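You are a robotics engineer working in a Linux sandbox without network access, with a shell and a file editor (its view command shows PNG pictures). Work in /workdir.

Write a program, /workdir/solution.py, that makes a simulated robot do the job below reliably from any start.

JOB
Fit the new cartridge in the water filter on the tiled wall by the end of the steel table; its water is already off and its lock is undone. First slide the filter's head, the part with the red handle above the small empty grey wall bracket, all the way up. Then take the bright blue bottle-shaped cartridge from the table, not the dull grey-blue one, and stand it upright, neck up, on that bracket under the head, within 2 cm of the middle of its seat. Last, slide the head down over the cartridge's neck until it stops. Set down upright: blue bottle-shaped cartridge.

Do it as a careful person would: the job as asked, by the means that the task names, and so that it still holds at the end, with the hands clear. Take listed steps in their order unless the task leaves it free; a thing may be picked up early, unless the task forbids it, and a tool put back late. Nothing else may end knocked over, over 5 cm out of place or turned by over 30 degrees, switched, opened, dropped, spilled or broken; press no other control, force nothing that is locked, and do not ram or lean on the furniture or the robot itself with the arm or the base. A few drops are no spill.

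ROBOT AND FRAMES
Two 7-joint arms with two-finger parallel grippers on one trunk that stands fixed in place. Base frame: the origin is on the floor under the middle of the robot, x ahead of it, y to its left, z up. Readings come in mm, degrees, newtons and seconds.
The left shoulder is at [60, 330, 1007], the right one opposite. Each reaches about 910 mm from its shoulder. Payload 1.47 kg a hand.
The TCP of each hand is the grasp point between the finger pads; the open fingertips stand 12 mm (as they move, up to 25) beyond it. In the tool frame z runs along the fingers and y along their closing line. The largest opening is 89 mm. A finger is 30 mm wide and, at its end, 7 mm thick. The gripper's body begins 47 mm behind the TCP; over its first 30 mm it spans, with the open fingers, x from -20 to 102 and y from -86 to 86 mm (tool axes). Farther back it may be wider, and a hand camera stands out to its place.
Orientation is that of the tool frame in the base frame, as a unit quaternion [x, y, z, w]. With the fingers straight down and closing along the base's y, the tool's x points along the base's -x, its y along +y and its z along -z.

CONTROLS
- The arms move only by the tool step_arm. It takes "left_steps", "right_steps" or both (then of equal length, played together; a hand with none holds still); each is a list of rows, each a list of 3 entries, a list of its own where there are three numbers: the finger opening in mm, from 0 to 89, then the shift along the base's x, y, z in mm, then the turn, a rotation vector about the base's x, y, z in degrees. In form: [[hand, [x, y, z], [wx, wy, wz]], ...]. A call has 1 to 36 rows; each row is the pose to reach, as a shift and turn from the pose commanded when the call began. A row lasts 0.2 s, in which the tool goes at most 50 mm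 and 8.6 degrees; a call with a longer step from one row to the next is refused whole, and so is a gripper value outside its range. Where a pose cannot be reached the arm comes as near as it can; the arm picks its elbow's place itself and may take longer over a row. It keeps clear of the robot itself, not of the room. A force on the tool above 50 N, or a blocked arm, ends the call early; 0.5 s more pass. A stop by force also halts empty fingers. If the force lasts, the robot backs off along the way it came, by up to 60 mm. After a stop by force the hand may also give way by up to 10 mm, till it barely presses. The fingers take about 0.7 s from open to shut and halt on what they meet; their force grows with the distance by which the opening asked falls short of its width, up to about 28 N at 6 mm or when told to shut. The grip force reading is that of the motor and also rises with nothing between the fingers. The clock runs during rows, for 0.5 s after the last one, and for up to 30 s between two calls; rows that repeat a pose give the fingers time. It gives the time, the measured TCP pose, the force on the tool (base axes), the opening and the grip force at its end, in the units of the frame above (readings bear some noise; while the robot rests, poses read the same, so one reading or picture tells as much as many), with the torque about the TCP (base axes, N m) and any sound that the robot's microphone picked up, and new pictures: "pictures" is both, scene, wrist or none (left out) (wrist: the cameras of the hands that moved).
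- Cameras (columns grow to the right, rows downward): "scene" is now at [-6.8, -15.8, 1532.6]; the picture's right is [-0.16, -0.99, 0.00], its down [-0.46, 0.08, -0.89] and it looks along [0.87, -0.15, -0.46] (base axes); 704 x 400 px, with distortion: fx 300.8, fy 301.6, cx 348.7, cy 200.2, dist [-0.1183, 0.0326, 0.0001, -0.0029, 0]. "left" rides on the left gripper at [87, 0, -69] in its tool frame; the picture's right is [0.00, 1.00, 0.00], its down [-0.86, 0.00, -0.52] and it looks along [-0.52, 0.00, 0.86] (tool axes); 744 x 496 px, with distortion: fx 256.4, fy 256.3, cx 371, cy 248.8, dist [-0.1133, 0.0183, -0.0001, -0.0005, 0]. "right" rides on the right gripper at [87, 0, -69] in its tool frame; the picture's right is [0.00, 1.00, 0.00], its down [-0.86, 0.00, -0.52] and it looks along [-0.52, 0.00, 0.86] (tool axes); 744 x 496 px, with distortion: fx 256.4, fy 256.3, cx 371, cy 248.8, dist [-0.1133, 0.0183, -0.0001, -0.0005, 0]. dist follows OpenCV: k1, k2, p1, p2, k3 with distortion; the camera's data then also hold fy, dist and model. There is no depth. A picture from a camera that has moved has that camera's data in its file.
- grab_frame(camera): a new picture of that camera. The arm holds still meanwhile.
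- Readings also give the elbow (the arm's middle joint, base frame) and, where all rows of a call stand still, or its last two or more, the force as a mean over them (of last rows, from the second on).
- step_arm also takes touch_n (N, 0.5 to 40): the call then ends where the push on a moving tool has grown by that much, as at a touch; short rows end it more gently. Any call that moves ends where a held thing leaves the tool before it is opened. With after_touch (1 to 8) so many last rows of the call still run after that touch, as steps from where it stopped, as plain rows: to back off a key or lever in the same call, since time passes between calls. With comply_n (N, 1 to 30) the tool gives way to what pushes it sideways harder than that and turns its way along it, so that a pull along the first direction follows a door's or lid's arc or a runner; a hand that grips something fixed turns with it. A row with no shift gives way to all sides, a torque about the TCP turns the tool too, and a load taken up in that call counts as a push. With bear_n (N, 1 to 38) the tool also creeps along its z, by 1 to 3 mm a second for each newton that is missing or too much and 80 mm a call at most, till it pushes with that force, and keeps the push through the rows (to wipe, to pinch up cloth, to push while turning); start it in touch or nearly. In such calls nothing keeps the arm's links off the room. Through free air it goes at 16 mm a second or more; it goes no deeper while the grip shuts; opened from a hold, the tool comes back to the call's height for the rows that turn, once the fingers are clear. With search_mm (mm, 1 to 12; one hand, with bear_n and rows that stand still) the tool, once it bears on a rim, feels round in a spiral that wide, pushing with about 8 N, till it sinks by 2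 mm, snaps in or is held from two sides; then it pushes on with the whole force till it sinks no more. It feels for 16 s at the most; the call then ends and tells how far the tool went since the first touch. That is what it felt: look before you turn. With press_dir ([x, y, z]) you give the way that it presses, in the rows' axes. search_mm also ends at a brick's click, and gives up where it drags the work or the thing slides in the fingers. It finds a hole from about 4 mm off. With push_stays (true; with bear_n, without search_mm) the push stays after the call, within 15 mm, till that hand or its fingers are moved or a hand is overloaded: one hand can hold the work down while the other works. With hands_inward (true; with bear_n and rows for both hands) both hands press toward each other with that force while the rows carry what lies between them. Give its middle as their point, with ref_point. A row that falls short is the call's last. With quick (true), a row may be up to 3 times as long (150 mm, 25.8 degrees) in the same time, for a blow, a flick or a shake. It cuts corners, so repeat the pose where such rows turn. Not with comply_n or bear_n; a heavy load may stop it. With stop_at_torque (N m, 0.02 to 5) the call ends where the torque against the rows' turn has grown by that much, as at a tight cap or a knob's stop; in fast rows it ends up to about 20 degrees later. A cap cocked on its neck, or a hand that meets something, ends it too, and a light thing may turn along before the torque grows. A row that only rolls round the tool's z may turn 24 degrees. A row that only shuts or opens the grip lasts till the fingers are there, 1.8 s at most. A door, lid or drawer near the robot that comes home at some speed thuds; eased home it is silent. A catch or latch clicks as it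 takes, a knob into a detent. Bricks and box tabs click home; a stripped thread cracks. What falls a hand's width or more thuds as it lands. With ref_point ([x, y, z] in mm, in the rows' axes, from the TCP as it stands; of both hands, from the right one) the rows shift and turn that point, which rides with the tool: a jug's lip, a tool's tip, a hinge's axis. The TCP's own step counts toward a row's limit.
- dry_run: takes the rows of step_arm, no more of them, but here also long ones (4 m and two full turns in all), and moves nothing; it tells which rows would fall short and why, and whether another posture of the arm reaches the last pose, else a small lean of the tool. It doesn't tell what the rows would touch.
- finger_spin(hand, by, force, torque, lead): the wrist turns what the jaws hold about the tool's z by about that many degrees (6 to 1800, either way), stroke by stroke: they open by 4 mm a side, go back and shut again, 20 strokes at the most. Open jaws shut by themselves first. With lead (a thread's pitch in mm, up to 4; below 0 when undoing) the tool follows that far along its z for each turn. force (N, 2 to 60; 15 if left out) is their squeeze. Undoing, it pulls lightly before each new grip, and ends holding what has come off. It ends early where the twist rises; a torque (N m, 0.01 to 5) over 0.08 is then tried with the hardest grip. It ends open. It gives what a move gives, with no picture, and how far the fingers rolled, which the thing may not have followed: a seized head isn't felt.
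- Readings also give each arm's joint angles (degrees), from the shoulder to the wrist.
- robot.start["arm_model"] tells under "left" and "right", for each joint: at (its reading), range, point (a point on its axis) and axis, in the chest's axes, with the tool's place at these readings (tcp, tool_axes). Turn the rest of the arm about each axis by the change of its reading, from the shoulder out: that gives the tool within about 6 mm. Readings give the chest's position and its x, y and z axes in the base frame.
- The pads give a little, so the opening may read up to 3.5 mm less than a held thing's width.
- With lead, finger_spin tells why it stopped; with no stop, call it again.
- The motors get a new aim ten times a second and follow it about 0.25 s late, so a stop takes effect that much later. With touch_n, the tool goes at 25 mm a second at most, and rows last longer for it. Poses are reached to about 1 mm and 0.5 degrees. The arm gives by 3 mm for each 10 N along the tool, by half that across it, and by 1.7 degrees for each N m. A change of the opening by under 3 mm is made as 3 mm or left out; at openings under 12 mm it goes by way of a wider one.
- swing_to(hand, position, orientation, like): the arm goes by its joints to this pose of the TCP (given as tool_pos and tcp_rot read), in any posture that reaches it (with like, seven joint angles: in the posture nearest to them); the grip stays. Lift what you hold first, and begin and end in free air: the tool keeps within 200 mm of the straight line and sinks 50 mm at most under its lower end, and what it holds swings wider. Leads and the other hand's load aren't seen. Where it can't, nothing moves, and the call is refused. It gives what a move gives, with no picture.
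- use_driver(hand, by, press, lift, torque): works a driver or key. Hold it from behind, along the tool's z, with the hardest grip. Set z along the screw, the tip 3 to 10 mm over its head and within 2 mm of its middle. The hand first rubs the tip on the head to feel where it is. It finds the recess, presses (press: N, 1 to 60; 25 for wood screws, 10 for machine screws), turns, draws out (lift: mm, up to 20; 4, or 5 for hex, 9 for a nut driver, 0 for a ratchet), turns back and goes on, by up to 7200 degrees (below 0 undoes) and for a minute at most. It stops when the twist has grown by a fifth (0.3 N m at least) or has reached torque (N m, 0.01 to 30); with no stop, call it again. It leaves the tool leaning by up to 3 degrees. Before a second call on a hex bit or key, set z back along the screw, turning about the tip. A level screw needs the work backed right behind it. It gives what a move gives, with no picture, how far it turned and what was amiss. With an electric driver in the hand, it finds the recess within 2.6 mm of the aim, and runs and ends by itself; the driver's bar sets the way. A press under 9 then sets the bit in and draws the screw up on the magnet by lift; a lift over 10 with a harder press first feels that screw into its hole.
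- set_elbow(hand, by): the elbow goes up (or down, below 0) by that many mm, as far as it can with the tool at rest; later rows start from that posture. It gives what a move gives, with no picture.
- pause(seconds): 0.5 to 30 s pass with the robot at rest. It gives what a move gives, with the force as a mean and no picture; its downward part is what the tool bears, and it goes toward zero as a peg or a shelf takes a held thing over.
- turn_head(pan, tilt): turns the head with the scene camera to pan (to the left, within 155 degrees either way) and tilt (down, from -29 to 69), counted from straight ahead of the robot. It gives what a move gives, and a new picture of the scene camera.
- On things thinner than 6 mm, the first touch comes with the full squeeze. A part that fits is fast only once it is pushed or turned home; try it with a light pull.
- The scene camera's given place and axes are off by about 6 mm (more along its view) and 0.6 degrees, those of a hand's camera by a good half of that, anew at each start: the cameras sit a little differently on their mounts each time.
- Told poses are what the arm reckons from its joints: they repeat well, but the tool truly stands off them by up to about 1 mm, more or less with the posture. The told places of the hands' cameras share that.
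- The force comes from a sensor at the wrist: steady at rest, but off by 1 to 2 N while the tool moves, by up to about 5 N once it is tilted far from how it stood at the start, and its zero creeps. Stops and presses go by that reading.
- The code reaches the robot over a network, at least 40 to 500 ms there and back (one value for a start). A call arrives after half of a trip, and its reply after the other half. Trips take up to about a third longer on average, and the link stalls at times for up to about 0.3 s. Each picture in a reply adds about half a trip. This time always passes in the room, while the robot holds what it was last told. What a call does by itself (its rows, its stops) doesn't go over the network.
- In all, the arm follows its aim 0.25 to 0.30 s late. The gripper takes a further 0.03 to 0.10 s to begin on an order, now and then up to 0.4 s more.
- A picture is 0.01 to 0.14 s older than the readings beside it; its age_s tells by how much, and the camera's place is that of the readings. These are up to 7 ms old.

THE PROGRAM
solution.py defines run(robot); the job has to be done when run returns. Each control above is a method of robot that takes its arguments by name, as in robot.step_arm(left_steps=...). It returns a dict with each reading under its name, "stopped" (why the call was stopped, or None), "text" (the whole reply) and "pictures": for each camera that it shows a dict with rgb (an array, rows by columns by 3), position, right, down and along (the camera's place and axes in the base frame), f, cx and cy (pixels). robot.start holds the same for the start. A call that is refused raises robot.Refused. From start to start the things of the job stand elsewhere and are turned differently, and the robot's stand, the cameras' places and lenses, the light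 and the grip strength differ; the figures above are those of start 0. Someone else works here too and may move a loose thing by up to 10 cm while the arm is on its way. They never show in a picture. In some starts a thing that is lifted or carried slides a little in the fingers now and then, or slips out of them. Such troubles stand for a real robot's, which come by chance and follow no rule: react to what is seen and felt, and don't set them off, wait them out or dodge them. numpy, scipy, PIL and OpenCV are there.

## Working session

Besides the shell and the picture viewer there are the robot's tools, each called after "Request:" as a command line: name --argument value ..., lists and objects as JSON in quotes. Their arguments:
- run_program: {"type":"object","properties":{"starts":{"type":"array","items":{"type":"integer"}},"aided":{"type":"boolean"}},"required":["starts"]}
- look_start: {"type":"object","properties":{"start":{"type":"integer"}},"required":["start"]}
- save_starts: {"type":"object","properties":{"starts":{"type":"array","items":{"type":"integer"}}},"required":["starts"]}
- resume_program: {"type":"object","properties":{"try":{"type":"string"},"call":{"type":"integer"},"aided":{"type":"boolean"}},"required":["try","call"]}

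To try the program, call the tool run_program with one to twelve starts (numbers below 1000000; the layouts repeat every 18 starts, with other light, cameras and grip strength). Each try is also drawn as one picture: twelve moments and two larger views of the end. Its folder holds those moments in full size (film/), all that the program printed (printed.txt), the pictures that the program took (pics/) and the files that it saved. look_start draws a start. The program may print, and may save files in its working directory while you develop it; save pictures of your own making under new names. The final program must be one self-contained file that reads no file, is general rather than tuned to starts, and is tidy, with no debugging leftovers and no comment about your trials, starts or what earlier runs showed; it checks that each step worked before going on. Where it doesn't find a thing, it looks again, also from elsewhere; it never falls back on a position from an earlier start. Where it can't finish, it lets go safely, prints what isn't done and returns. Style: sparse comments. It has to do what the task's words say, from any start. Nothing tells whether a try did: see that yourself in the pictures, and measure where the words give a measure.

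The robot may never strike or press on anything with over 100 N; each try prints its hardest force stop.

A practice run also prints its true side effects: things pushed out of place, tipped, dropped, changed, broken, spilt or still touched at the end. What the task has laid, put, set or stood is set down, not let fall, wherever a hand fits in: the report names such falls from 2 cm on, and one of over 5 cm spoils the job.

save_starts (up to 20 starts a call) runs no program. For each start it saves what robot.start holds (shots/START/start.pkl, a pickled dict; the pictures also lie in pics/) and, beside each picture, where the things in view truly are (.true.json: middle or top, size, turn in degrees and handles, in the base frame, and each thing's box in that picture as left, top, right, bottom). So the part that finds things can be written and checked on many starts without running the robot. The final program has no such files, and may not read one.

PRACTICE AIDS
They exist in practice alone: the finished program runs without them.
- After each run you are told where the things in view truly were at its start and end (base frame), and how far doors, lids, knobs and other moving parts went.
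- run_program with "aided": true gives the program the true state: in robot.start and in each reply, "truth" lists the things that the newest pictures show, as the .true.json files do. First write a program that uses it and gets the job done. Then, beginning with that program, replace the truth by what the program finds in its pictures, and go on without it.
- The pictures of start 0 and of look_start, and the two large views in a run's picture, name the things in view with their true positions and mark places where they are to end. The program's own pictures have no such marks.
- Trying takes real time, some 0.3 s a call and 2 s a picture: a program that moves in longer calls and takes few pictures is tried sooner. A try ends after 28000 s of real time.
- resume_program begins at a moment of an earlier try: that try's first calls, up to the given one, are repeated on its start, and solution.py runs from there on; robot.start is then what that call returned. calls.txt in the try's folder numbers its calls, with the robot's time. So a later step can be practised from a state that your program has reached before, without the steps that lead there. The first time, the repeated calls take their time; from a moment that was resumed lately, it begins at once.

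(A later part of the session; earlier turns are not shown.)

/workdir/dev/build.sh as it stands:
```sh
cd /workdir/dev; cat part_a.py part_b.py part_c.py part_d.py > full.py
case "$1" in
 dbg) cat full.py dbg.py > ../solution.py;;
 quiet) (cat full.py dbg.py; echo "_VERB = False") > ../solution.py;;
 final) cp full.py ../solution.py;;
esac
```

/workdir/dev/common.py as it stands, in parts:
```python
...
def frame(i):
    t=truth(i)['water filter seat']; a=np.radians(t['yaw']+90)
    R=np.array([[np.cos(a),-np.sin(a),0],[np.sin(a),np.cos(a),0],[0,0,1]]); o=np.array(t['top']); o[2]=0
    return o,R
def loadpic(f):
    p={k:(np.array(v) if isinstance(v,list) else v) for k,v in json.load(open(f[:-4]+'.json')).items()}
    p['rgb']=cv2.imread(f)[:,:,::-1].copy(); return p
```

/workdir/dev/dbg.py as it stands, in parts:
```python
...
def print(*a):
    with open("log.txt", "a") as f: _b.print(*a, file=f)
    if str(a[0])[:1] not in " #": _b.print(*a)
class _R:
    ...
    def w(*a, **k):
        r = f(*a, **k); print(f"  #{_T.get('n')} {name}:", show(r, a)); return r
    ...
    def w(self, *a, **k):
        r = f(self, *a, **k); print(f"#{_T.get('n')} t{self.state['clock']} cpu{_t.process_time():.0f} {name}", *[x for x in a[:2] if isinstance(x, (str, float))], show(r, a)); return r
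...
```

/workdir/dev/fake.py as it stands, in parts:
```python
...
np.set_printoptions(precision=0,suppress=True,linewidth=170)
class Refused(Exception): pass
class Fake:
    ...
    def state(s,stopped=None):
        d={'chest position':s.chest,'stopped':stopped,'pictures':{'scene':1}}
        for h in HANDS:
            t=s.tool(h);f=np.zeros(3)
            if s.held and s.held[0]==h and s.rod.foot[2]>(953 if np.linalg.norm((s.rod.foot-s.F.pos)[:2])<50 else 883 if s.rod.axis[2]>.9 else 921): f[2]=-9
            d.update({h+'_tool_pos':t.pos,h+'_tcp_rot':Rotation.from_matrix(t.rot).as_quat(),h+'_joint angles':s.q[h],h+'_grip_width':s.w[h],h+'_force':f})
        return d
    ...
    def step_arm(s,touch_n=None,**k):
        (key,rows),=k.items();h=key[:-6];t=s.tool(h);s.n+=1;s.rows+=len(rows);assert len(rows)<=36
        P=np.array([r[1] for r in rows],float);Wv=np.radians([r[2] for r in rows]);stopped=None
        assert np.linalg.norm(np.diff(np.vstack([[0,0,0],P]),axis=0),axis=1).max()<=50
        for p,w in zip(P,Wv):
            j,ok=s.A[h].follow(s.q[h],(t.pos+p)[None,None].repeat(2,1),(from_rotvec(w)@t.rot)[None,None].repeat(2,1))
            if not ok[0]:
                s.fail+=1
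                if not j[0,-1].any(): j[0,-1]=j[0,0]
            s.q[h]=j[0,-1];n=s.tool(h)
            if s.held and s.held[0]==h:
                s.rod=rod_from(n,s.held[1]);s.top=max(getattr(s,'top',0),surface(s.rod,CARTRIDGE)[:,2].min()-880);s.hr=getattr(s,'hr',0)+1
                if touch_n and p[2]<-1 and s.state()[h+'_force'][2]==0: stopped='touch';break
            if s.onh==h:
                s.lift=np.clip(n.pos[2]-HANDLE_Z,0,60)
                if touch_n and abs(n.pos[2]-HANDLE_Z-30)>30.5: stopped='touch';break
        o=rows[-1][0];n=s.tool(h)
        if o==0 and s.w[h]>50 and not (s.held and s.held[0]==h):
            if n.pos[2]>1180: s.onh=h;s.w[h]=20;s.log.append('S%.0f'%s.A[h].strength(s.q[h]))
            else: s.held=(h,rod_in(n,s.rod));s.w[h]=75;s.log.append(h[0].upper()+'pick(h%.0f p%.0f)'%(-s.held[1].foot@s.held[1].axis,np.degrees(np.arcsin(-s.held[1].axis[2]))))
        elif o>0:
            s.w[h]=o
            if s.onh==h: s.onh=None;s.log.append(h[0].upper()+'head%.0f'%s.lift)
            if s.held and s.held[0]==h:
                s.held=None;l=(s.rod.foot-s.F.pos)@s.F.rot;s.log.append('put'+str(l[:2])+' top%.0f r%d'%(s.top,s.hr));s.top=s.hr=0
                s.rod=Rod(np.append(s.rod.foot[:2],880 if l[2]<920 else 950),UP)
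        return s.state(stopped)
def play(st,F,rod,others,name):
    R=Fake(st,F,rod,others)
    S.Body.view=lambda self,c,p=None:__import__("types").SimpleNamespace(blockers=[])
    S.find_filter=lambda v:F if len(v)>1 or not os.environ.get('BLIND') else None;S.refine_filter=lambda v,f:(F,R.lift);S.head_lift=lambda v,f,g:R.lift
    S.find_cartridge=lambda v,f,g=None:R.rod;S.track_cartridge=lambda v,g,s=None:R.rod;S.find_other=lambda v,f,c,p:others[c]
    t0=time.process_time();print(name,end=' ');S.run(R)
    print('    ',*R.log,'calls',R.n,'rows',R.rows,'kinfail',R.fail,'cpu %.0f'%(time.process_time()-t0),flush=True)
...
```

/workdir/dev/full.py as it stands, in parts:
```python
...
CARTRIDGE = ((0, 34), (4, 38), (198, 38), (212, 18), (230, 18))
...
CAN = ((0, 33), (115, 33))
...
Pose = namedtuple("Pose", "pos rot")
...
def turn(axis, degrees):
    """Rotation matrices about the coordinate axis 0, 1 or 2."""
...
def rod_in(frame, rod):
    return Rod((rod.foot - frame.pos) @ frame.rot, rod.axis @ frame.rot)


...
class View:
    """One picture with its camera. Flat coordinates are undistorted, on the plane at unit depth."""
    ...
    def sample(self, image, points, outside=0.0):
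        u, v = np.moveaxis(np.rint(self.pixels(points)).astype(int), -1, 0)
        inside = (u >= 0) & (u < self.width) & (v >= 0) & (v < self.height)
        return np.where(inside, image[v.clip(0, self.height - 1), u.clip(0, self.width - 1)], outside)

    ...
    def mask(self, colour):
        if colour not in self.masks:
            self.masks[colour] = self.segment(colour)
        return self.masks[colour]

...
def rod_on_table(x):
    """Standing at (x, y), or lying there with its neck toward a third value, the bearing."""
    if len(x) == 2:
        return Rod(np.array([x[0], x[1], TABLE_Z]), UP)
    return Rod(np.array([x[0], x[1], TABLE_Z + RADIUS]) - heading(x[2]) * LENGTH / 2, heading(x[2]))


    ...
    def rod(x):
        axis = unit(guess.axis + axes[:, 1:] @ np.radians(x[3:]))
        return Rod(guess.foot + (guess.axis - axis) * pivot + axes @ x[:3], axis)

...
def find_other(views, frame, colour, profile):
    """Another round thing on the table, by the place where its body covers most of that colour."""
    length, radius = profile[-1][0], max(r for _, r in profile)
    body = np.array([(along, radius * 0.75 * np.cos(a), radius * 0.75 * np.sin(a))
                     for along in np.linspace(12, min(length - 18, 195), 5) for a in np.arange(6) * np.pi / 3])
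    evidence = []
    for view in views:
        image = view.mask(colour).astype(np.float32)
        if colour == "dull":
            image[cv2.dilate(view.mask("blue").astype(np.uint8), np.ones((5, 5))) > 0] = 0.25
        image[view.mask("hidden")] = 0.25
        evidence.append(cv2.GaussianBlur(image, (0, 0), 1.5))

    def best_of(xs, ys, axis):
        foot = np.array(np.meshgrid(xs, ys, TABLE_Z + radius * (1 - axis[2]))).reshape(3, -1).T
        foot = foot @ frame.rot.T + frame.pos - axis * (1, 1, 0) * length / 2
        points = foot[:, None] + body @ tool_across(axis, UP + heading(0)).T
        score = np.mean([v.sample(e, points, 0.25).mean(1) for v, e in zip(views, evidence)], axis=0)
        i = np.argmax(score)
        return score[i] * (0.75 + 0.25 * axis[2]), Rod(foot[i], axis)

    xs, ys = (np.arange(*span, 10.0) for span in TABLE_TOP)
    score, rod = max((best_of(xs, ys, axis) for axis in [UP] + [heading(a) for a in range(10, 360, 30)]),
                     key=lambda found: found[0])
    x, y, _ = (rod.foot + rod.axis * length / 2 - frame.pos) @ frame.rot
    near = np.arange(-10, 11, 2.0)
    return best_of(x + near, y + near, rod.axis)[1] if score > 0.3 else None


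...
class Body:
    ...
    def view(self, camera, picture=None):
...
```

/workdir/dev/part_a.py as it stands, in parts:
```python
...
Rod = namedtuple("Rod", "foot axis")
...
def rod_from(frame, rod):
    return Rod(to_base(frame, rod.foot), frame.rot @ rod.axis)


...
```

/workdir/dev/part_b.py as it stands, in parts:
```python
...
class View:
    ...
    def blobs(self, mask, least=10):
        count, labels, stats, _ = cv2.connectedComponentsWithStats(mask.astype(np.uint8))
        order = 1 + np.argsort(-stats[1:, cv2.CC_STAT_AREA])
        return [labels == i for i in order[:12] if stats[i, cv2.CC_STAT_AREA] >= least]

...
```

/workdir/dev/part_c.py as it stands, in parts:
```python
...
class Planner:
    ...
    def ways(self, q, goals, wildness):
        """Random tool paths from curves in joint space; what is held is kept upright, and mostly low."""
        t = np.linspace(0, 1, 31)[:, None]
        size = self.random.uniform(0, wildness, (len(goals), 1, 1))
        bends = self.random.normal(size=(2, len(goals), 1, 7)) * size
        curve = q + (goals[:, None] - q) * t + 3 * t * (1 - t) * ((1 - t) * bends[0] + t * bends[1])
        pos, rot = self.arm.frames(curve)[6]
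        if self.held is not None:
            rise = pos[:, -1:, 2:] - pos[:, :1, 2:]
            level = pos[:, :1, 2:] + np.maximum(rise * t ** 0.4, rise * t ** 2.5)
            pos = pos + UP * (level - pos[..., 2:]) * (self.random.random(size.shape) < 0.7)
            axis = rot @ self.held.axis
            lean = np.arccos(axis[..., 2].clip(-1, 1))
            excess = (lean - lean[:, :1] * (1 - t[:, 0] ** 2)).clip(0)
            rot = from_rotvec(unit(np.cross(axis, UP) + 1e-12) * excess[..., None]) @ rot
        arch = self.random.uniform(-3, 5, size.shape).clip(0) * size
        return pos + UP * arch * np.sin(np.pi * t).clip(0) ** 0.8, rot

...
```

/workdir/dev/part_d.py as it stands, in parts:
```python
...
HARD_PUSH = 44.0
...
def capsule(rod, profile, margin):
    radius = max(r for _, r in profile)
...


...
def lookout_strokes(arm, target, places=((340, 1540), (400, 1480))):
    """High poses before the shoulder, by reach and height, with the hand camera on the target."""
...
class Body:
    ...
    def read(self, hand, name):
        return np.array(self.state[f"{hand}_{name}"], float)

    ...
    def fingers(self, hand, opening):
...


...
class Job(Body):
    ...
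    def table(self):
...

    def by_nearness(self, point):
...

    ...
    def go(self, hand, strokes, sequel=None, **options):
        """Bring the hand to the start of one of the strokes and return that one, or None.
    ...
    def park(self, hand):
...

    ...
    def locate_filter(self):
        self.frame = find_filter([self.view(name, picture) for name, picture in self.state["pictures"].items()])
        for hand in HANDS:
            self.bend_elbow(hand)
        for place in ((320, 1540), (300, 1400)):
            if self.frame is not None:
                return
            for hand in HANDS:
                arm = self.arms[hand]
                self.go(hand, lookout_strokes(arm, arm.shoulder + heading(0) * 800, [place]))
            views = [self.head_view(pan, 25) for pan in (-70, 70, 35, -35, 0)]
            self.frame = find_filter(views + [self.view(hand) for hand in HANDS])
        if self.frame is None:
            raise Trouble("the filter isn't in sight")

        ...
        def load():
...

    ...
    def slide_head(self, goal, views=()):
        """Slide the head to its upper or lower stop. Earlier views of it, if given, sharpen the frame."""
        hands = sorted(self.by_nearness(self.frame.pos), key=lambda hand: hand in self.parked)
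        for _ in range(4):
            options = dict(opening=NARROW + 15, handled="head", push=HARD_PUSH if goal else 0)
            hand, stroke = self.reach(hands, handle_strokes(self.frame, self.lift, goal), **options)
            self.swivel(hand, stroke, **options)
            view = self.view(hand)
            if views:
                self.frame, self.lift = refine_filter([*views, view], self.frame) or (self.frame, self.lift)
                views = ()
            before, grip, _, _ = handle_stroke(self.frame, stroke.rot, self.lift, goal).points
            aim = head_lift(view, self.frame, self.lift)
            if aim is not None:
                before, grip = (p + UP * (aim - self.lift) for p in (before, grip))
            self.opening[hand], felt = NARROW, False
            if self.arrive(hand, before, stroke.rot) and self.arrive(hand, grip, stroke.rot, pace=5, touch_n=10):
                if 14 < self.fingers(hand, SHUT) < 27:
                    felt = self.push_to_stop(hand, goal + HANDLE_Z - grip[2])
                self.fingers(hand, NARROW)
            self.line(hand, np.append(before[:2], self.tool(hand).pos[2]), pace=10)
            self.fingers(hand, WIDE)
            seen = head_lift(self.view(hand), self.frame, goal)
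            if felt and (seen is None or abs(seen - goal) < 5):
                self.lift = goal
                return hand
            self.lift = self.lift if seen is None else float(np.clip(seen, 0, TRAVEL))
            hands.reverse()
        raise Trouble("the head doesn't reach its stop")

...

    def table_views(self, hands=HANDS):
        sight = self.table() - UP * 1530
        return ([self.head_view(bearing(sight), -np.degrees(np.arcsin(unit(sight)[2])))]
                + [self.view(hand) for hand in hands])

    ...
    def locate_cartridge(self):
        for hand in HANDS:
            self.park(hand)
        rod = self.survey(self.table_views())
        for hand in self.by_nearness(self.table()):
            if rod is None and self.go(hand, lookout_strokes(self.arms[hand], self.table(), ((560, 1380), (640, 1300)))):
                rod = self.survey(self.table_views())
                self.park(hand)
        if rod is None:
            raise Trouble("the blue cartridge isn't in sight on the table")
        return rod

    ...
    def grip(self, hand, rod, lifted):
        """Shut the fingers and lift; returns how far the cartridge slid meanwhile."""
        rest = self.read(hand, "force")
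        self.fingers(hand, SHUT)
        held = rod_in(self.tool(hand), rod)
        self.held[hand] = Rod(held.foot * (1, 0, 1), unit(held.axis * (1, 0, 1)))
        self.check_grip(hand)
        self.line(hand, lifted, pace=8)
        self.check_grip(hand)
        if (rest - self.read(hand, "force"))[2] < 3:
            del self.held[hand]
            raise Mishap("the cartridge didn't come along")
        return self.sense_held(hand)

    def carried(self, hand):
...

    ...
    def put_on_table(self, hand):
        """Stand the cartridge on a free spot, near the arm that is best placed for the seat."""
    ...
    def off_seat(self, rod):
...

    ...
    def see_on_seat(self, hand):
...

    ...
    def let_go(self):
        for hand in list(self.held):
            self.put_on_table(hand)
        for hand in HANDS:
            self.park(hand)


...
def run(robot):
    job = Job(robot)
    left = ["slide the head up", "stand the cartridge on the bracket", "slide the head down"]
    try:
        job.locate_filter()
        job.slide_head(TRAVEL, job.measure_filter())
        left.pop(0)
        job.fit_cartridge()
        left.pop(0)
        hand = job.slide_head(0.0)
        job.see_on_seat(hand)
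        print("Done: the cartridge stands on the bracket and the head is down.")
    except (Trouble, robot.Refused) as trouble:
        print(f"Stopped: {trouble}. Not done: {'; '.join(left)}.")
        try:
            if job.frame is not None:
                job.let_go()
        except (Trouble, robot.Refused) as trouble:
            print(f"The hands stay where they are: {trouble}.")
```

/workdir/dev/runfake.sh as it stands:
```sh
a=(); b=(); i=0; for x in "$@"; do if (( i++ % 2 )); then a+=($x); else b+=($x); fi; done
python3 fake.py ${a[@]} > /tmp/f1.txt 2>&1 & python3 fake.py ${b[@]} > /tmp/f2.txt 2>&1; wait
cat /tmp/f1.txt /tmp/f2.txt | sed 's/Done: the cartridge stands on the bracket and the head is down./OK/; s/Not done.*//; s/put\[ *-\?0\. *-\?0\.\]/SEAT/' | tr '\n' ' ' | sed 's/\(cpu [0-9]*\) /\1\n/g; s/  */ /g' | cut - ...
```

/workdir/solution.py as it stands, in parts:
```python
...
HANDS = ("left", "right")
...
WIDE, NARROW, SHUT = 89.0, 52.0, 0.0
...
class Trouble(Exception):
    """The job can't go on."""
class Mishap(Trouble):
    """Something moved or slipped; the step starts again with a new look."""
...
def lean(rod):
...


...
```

```bash
cd /workdir/dev; python3 - <<'E'
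s=open('fake.py').read()
s=s.replace("            if s.held and s.held[0]==h:\n                s.rod=rod_from(n,s.held[1]);s.top","""            if s.held and s.held[0]==h and os.environ.get('SLIDE') and RNG.random()<1/50 and s.rod.axis[2]>.9:
                l=(s.rod.foot-s.F.pos)@s.F.rot;floor=950 if np.linalg.norm(l[:2])<70 else 880 if l[1]<-270 else 0
                d=min(RNG.uniform(10,60),max(l[2]-floor,0));r=s.held[1];s.held=(h,Rod(r.foot-r.axis*d,r.axis));s.log.append('~%.0f'%d)
                if -s.held[1].foot@r.axis>205:
                    s.held=None;s.w[h]=0;s.log.append('DROP%d'%floor);s.gone=floor!=880
                    s.rod=rod_on_table(np.append(s.rod.foot[:2],[RNG.uniform(0,360)]));return s.state('left')
            if s.held and s.held[0]==h:
                s.rod=rod_from(n,s.held[1]);s.top""")
s=s.replace("class Refused","RNG=np.random.default_rng()\nclass Refused")
s=s.replace("S.find_cartridge=lambda v,f,g=None:R.rod","S.find_cartridge=lambda v,f,g=None:None if getattr(R,'gone',0) else R.rod")
s=s.replace("if o==0 and s.w[h]>50","if o==0 and s.w[h]>50")
open('fake.py','w').write(s)
E
sed -i 's/cut -c1-210/cut -c1-330/; s/s\/Not done.\*\/\/;/s\/Not done.*\/\/; s\/Trying again: the cartridge\/T:\/;/' runfake.sh; time SLIDE=1 bash runfake.sh 0 1 2 3 4 6 7 8 9 10 12 14 15 17
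```

```text
1 T: slipped out of the fingers. OK S41 Lhead60 Lpick(h132 p12) ~34 ~40 DROP880 Lpick(h126 p32) ~1 SEAT top133 r136 S23 Lhead0 calls 68 rows 757 kinfail 0 cpu 36
3 T: slipped out of the fingers. Stopped: the blue cartridge isn't in sight on the table. e-21 S28 Lhead60 Rpick(h121 p-10) put[-470. -345.] top121 r60 Lpick(h130 p0) ~20 ~42 ~49 DROP0 calls 65 rows 660 kinfail 2 cpu 32
6 OK S38 Lhead60 Rpick(h132 p12) ~18 SEAT top88 r63 S22 Rhead0 calls 47 rows 477 kinfail 0 cpu 17
8 OK e5 S35 Lhead60 Rpick(h132 p12) SEAT top88 r73 S23 Rhead0 calls 50 rows 511 kinfail 1 cpu 19
10 OK S29 Rhead60 Rpick(h130 p0) ~29 SEAT top302 r106 S32 Rhead0 calls 54 rows 579 kinfail 0 cpu 24
14 OK S49 Lhead60 Lpick(h132 p12) ~17 SEAT top88 r80 S43 Lhead0 calls 48 rows 502 kinfail 0 cpu 20
17 OK S39 Lhead60 Rpick(h130 p-0) ~5 put[-470. -345.] top45 r42 Lpick(h132 p12) ~0 ~47 put[-470. -345.] top156 r72 Lpick(h132 p12) ~1 SEAT top126 r87 S29 Lhead0 calls 89 rows 854 kinfail 0 cpu 38
0 OK e-8 S44 Lhead60 Rpick(h130 p0) ~26 SEAT top88 r62 S22 Rhead0 calls 54 rows 547 kinfail 0 cpu 17
2 T: slid in the fingers. OK e-35 e-35 e-35 e-35 e-35 e-35 e-22 S45 Lhead60 Lpick(h132 p12) ~8 ~24 ~8 put[-361. -373.] top24 r13 Lpick(h132 p12) SEAT top88 r72 S30 Lhead0 calls 65 rows 628 kinfail 0 cpu 40
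4 T: slid in the fingers. T: slid in the fingers. OK e-35 e-35 e-35 e-35 e-35 e-35 e-6 S44 Lhead60 Lpick(h132 p12) ~16 ~2 ~0 put[-425. -424.] top24 r26 Lpick(h132 p12) ~24 put[-425. -424.] top24 r21 Lpick(h132 p12) ~16 SEAT top88 r81 S38 Lhead0 calls 83 rows 778 kinfail 0 cpu 35
7 T: slipped out of the fingers. Stopped: the blue cartridge isn't in sight on the table. S44 Lhead60 Rpick(h132 p12) ~24 ~41 ~8 DROP950 calls 45 rows 448 kinfail 0 cpu 40
9 OK S30 Lhead60 Rpick(h130 p-0) ~18 SEAT top88 r68 S20 Rhead0 calls 45 rows 462 kinfail 0 cpu 30
12 OK e-7 S42 Lhead60 Rpick(h130 p0) ~32 ~8 ~18 ~0 ~0 SEAT top88 r118 S23 Rhead0 calls 55 rows 558 kinfail 0 cpu 26
15 T: slid in the fingers. OK S28 Rhead60 Rpick(h130 p-0) ~27 ~1 put[-291. -379.] top40 r19 Rpick(h130 p-0) ~0 ~19 ~33 ~10 put[-155. -345.] top90 r116 Rpick(h130 p0) ~16 SEAT top89 r61 S20 Rhead0 calls 92 rows 849 kinfail 0 cpu 39
real	3m52.580s
user	6m52.349s
sys	0m1.798s
```

```bash
cd /workdir/dev; time bash runfake.sh $(seq 200 219)
```

```text
201(L3 [-124. -413.] ) OK e-35 S28 Lhead60 Rpick(h132 p12) put[-470. -345.] top40 r43 Lpick(h132 p12) SEAT top113 r95 S28 Lhead0 calls 71 rows 726 kinfail 1 cpu 25
203(L5 [-386. -348.] ) OK e-35 e-35 e-35 e-35 e-35 e-35 e-35 e-33 S42 Lhead60 Lpick(h132 p12) SEAT top90 r72 S23 Lhead0 calls 44 rows 445 kinfail 0 cpu 22
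205(L7 [-436. -436.] lying 167) OK S38 Lhead60 Rpick(h122 p0) SEAT top142 r103 S44 Rhead0 calls 54 rows 611 kinfail 0 cpu 11
207(L9 [-402. -421.] ) OK S29 Lhead60 Rpick(h130 p0) SEAT top88 r75 S20 Rhead0 calls 46 rows 486 kinfail 0 cpu 25
209(L11 [-399. -403.] ) OK S40 Lhead60 Lpick(h132 p12) SEAT top88 r75 S32 Lhead0 calls 46 rows 473 kinfail 0 cpu 23
211(L13 [-336. -444.] lying -129) OK e21 S42 Lhead60 Rpick(h126 p32) put[-335. -390.] top126 r63 Lpick(h132 p12) SEAT top88 r72 S39 Lhead0 calls 65 rows 642 kinfail 0 cpu 26
213(L15 [-256. -379.] ) OK e8 S30 Rhead60 Rpick(h130 p-0) SEAT top88 r71 S36 Rhead0 calls 48 rows 506 kinfail 0 cpu 21
215(L17 [-155. -511.] ) OK S38 Lhead60 Rpick(h132 p12) put[-470. -345.] top55 r44 Lpick(h130 p-0) SEAT top88 r74 S27 Lhead0 calls 71 rows 719 kinfail 0 cpu 23
217(L1 [-175. -375.] ) OK S42 Lhead60 Lpick(h132 p12) SEAT top103 r73 S44 Lhead0 calls 45 rows 453 kinfail 0 cpu 13
219(L3 [-494. -486.] ) OK S37 Lhead60 Lpick(h132 p12) SEAT top88 r79 S28 Lhead0 calls 49 rows 512 kinfail 1 cpu 13
200(L2 [-258. -387.] lying 64) Stopped: no hand can get at the cartridge. S43 Lhead60 calls 20 rows 225 kinfail 0 cpu 8
202(L4 [-375. -431.] ) OK S40 Lhead60 Lpick(h132 p12) SEAT top88 r75 S21 Lhead0 calls 49 rows 510 kinfail 0 cpu 18
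204(L6 [-301. -358.] ) OK S43 Lhead60 Rpick(h130 p0) SEAT top88 r71 S23 Rhead0 calls 48 rows 496 kinfail 0 cpu 19
206(L8 [-174. -395.] ) OK e8 S36 Lhead60 Rpick(h132 p12) SEAT top88 r69 S23 Rhead0 calls 49 rows 519 kinfail 1 cpu 22
208(L10 [-138. -384.] lying -163) OK S29 Rhead60 Rpick(h125 p22) SEAT top143 r98 S31 Rhead0 calls 52 rows 560 kinfail 0 cpu 15
210(L12 [-228. -383.] ) OK e4 S41 Lhead60 Rpick(h130 p0) SEAT top88 r71 S21 Rhead0 calls 48 rows 498 kinfail 0 cpu 21
212(L14 [-287. -461.] ) OK e-24 S55 Lhead60 Lpick(h132 p12) SEAT top98 r74 S20 Lhead0 calls 47 rows 499 kinfail 0 cpu 21
214(L16 [-327. -355.] ) OK S34 Lhead60 Lpick(h132 p12) SEAT top88 r70 S28 Lhead0 calls 46 rows 462 kinfail 0 cpu 19
216(L0 [-151. -374.] ) OK S39 Lhead60 Rpick(h130 p-0) SEAT top88 r70 S22 Rhead0 calls 48 rows 488 kinfail 0 cpu 13
218(L2 [-463. -374.] ) OK e-9 e-35 e-35 e-35 e-35 e-35 e-35 e-16 S44 Lhead60 Lpick(h132 p12) SEAT top131 r98 S34 Lhead0 calls 50 rows 535 kinfail 0 cpu 17
real	3m23.459s
user	6m13.489s
sys	0m2.046s
```

```bash
cd /workdir/runs; python3 - <<'E'
import re,glob,numpy as np
num=lambda s:np.array([float(x) for x in re.findall(r'-?\d+\.?\d*',s)])
for run in sorted(glob.glob('0*')):
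    try: log=open(run+'/log.txt').read()
    except OSError: continue
    log=log.split('put_on_table')[0]
    c=[num(a)-num(b) for a,b in re.findall(r"find_cartridge: \(\d, 'mid\[(.*?)\] lean\S+ ERR\[(.*?)\]",log)]
    d=[num(a) for a in re.findall(r"'dull', \(array\(\[(.*?)\]",log)];t=[num(a) for a in re.findall(r"'teal', \(array\(\[(.*?)\]",log)]
    sp=lambda x:np.ptp(x,axis=0)[:2].round() if len(x) else None
    print(run,sp(c),'dull',d and d[0][:2],sp(d),'can',t and t[0][:2],sp(t),log.count("'dull', None"),log.count("'teal', None"))
E
```

```text
009_start1 None dull [] None can [] None 0 0
009_start14 None dull [] None can [] None 0 0
009_start17 [0. 0.] dull [   4. -530.] [ 2. 16.] can [-438. -588.] [2. 6.] 0 0
009_start3 None dull [] None can [] None 0 0
009_start7 [0. 0.] dull [-204. -532.] [ 6. 16.] can [-440. -582.] [0. 0.] 0 1
009_start9 [0. 0.] dull [ -80. -568.] [ 4. 10.] can [] None 0 2
012_start1 [0. 0.] dull [-250. -534.] [8. 2.] can [-444. -598.] [4. 0.] 0 0
012_start10 [0. 0.] dull [-196. -542.] [ 6. 12.] can [-442. -612.] [0. 0.] 0 1
012_start14 [0. 0.] dull [-170. -524.] [18.  2.] can [-434. -594.] [8. 4.] 0 0
012_start2 [0. 0.] dull [ -78. -462.] [6. 0.] can [-438. -588.] [0. 0.] 0 1
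012_start3 [0. 0.] dull [-198. -530.] [2. 2.] can [-438. -598.] [6. 4.] 0 0
012_start4 [0. 0.] dull [-244. -526.] [0. 0.] can [-440. -596.] [4. 4.] 0 0
013_start23 [0. 0.] dull [-240. -524.] [6. 0.] can [-444. -596.] [0. 0.] 0 0
013_start24 [0. 0.] dull [ -80. -568.] [ 0. 10.] can [-442. -570.] [0. 0.] 0 1
013_start26 [0. 0.] dull [ -82. -464.] [10. 20.] can [-448. -592.] [ 8. 10.] 0 0
013_start29 [0. 0.] dull [-192. -524.] [16.  4.] can [-442. -580.] [2. 6.] 0 0
013_start30 [0. 0.] dull [ -76. -474.] [24. 50.] can [] None 0 2
013_start31 [0. 0.] dull [ -80. -480.] [10.  4.] can [-442. -594.] [2. 2.] 0 0
013_start33 [0. 0.] dull [ -30. -532.] [6. 8.] can [-440. -590.] [0. 0.] 0 3
013_start34 [159. 587.] dull [-140. -522.] [12.  4.] can [-446. -592.] [6. 4.] 0 0
013_start39 [0. 0.] dull [-200. -530.] [0. 4.] can [-438. -584.] [10. 16.] 0 0
013_start45 [0. 0.] dull [ -78. -568.] [ 8. 10.] can [] None 0 2
```

```bash
cd /workdir/dev; cat > h7.py <<'E'
import sys,glob,numpy as np,cv2
from full import *
from common import loadpic
rows=[]
for a in sys.argv[1:]:
    run,n=a.split(':');P=sorted(glob.glob(f'../runs/{run}/pics/*.png'));i=[k for k,f in enumerate(P) if f'/{n}_' in f][0];ims=[]
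    for f in P[i:i+3]:
        v=View(loadpic(f),'scene' not in f);im=v.rgb[:,:,::-1].copy();im[v.mask('teal')]=(255,0,255)
        c=np.zeros((496,744,3),np.uint8);c[:im.shape[0],:im.shape[1]]=im;ims.append(cv2.resize(c,None,fx=.7,fy=.7,interpolation=cv2.INTER_AREA))
    rows.append(np.hstack(ims))
cv2.imwrite('/tmp/o.png',np.vstack(rows))
E
python3 h7.py 013_start45:035 013_start30:039 013_start33:044
```

```text
(no output)
```

View /tmp/o.png

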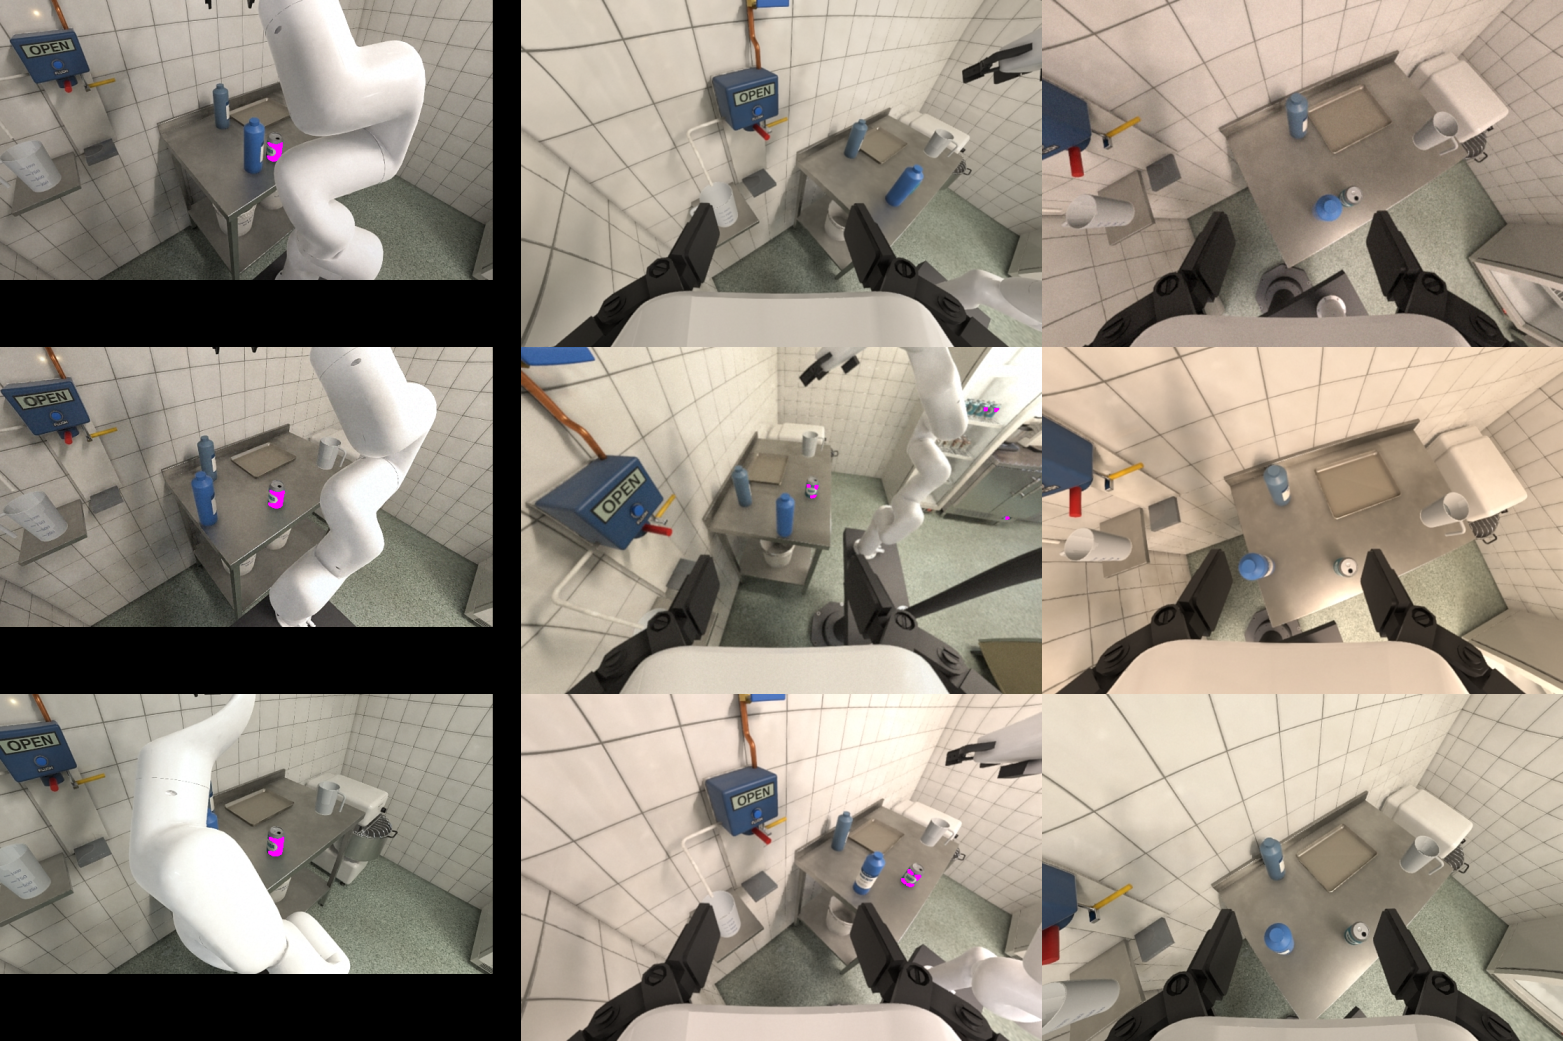

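```bash
cd /workdir/dev; python3 - <<'E'
s=open('part_b.py').read()
s=s.replace('''        image = view.mask(colour).astype(np.float32)
        if colour == "dull":
            image[cv2.dilate(view.mask("blue").astype(np.uint8), np.ones((5, 5))) > 0] = 0.25
        image[view.mask("hidden")] = 0.25
''','''        image = cv2.morphologyEx(view.mask(colour).astype(np.float32), cv2.MORPH_CLOSE, np.ones((9, 9)))
        image[view.mask("hidden") | (cv2.dilate(view.mask("blue").astype(np.uint8), np.ones((5, 5))) > 0)] = 0.25
''')
s=s.replace('''        score = np.mean([v.sample(e, points, 0.25).mean(1) for v, e in zip(views, evidence)], axis=0)
''','''        covered = [view.sample(image, points, 0.25).mean(1) for view, image in zip(views, evidence)]
        score = 0.7 * np.mean(covered, axis=0) + 0.3 * np.max(covered, axis=0)
''')
open('part_b.py','w').write(s)
E
sh build.sh dbg; cat > h8.py <<'E'
import os; os.environ['OPENBLAS_NUM_THREADS']='1'
import sys,glob,re,numpy as np,full
from full import *
from common import loadpic
np.set_printoptions(precision=0,suppress=True,linewidth=170)
for run in sys.argv[1:]:
    log=open(f'../runs/{run}/log.txt').read()
    m=re.findall(r"refine_filter: \('\[\s*(\S+)\s+(\S+)\s*\] yaw (\S+)",log)[-1];F=Pose(np.array([float(m[0]),float(m[1]),0]),turn(2,float(m[2])))
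    P=sorted(glob.glob(f'../runs/{run}/pics/*.png'))[3:];out=[]
    for i,f in enumerate(P[:-2]):
        if 'scene' in f and 'left' in P[i+1] and 'right' in P[i+2] and 'scene' not in P[i-1] and len(out)<4:
            V=[View(loadpic(g),'scene' not in g) for g in P[i:i+3]]
            for c,p in(('dull',CARTRIDGE),('teal',CAN)):
                r=find_other(V,F,c,p);out.append(r and str(rod_in(F,r).foot[:2])+('' if r.axis[2] else 'LYING'))
    print(run,*out[::2],'|',*out[1::2])
E
R=($(ls ../runs | grep -E '^01[23]')); python3 h8.py ${R[@]:0:8} > /tmp/a.txt & python3 h8.py ${R[@]:8} >/tmp/b.txt; wait; cat /tmp/a.txt /tmp/b.txt
```

```text
012_start1 [-248. -536.] [-244. -536.] | [-440. -602.] [-444. -598.]
012_start10 [-198. -540.] [-194. -552.] | [-446. -608.] [-444. -610.]
012_start14 [-160. -526.] [-152. -526.] | [-438. -582.] [-432. -584.]
012_start2 [ -80. -466.] [ -82. -462.] | [-436. -582.] [-450. -596.]
012_start3 [-204. -530.] [-198. -530.] | [-440. -594.] [-436. -600.]
012_start4 [-244. -530.] [-242. -524.] | [-450. -604.] [-452. -602.]
013_start23 [-240. -528.] [-238. -522.] | [-448. -596.] [-444. -594.]
013_start24 [ -90. -568.] [ -76. -588.] | [-444. -572.] None
013_start26 [ -80. -470.] [ -78. -470.] | [-450. -590.] [-450. -588.]
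013_start29 [-190. -530.] [-174. -532.] | [-440. -578.] [-436. -582.]
013_start30 [ -76. -476.] [ -74. -482.] | [-450. -596.] None
013_start31 [ -78. -482.] [ -74. -484.] | [-444. -596.] [-444. -596.]
013_start33 [ -34. -534.] [ -36. -530.] | [-446. -594.] [-446. -592.]
013_start34 [-136. -530.] [-130. -530.] | [-450. -594.] [-444. -598.]
013_start39 [-200. -530.] [-200. -528.] | [-434. -588.] [-434. -588.]
013_start45 [ -78. -568.] [ -76. -572.] | [-446. -592.] [-446. -592.]
```

```bash
cd /workdir/dev; python3 - <<'E'
s=open('part_d.py').read()
s=s.replace('''            del self.held[hand]
            self.fingers(hand, WIDE)
            raise Mishap("the cartridge slipped out of the fingers")
''','''            self.things["cartridge"] = [capsule(rod_on_table(self.carried(hand).foot[:2]), CARTRIDGE, 4)]
            del self.held[hand]
            self.fingers(hand, WIDE)
            raise Mishap("the cartridge slipped out of the fingers")
''')
s=s.replace('''        for hand in list(self.held):
            self.put_on_table(hand)
        for hand in HANDS:
            self.park(hand)
''','''        for hand in HANDS:
            if hand in self.held:
                self.put_on_table(hand)
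            elif self.opening[hand] != WIDE:
                self.fingers(hand, WIDE)
        for hand in HANDS:
            self.park(hand)
''')
s=s.replace('''        hand = job.slide_head(0.0)
        job.see_on_seat(hand)
''','''        hand = job.slide_head(0.0)
        left = ["make sure that the cartridge stands under the lowered head"]
        if job.off_seat(job.see_on_seat(hand)) > 20:
            raise Trouble("the cartridge stands off the middle of its seat")
''')
s=s.replace('''        for hand in self.by_nearness(self.table()):
            if rod is None and self.go(hand, lookout_strokes(self.arms[hand], self.table(), ((560, 1380), (640, 1300)))):
''','''        for hand in self.by_nearness(self.table()):
            closer = lookout_strokes(self.arms[hand], self.table(), ((560, 1380), (640, 1300)))
            if rod is None and self.go(hand, closer):
''')
s=s.replace("def table_views(self, hands=HANDS):","def table_views(self):").replace("+ [self.view(hand) for hand in hands])","+ [self.view(hand) for hand in HANDS])")
open('part_d.py','w').write(s)
s=open('part_b.py').read()
s=s.replace("count, labels, stats, _ = cv2.connectedComponentsWithStats","_, labels, stats, _ = cv2.connectedComponentsWithStats")
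open('part_b.py','w').write(s)
s=open('part_c.py').read()
s=s.replace('''            lean = np.arccos(axis[..., 2].clip(-1, 1))
            excess = (lean - lean[:, :1] * (1 - t[:, 0] ** 2)).clip(0)''','''            tilt = np.arccos(axis[..., 2].clip(-1, 1))
            excess = (tilt - tilt[:, :1] * (1 - t[:, 0] ** 2)).clip(0)''')
open('part_c.py','w').write(s)
E
sh build.sh final; python3 - <<'E'
import re,ast
s=open('/workdir/solution.py').read();t=ast.parse(s)
names=set()
for n in ast.walk(t):
    if isinstance(n,(ast.FunctionDef,ast.ClassDef)): names.add(n.name)
    if isinstance(n,ast.Name) and isinstance(n.ctx,ast.Store): names.add(n.id)
print([n for n in names if len(re.findall(r'\b'+n+r'\b',s))<2])
for f in ast.walk(t):
    if isinstance(f,ast.FunctionDef):
        st={n.id for n in ast.walk(f) if isinstance(n,ast.Name) and isinstance(n.ctx,ast.Store)}|{a.arg for a in f.args.args};ld={n.id for n in ast.walk(f) if isinstance(n,ast.Name) and isinstance(n.ctx,ast.Load)}
        if st-ld-{'_','self'}: print(f.name,st-ld-{'_','self'})
print([(i+1,len(l)) for i,l in enumerate(s.split('\n')) if len(l)>120], s.count('\n'))
E
grep -n -B3 -A2 '^# ----' ../solution.py | head -50; bash runfake.sh 0 3
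```

```text
['run']
[(1104, 124)] 1406
136-    return max(np.linalg.norm(a.foot - b.foot + (a.axis - b.axis) * along) for along in (0, LENGTH))
137-
138-
139:# ---------------------------------------------------------------- seeing
140-
141-class View:
--
489-    return best_of(x + near, y + near, rod.axis)[1] if score > 0.3 else None
490-
491-
492:# ---------------------------------------------------------------- arm model and planning
493-
494-LOW = np.array([-175, -116, -175, -3, -175, -95, -175.0])
--
779-        return list(best.values())
780-
781-
782:# ---------------------------------------------------------------- strokes
783-
784-STANDOFF, HOVER_Z, LIFT, SKIM = 80.0, 1190.0, 40.0, 18.0
--
876-    return strokes
877-
878-
879:# ---------------------------------------------------------------- moving
880-
881-class Body:
--
958-        return float(self.read(hand, "grip_width"))
959-
960-
961:# ---------------------------------------------------------------- the job
962-
963-class Job(Body):
3 OK S28 Lhead60 Rpick(h121 p-10) put[-470. -345.] top121 r62 Lpick(h132 p12) SEAT top98 r75 S28 Lhead0 calls 68 rows 688 kinfail 1 cpu 24
0 OK e-15 S41 Lhead60 Rpick(h130 p0) SEAT top88 r71 S22 Rhead0 calls 51 rows 535 kinfail 0 cpu 20
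```

```bash
cd /workdir/dev; python3 - <<'E'
s=open('part_d.py').read()
s=s.replace('''        """Slide the head to its upper or lower stop. Earlier views of it, if given, sharpen the frame."""''','''        """Slide the head to its upper or lower stop. Views of it, if given, sharpen the frame."""''')
open('part_d.py','w').write(s)
E
sed -n 1104p ../solution.py
```

```text
                self.line(hand, self.tool(hand).pos + way * min(left() - 7, 30), pace=5, touch_n=HARD_PUSH - max(load(), 4))
```

```bash
cd /workdir/dev; python3 - <<'E'
s=open('part_d.py').read()
s=s.replace('''pace=5, touch_n=HARD_PUSH - max(load(), 4))''','''pace=5,
                          touch_n=HARD_PUSH - max(load(), 4))''')
open('part_d.py','w').write(s)
E
sh build.sh final; python3 -c "import ast;ast.parse(open('/workdir/solution.py').read())"; awk 'length>120' ../solution.py | wc -l; cp ../solution.py v_final1.py
```

```text
0
```

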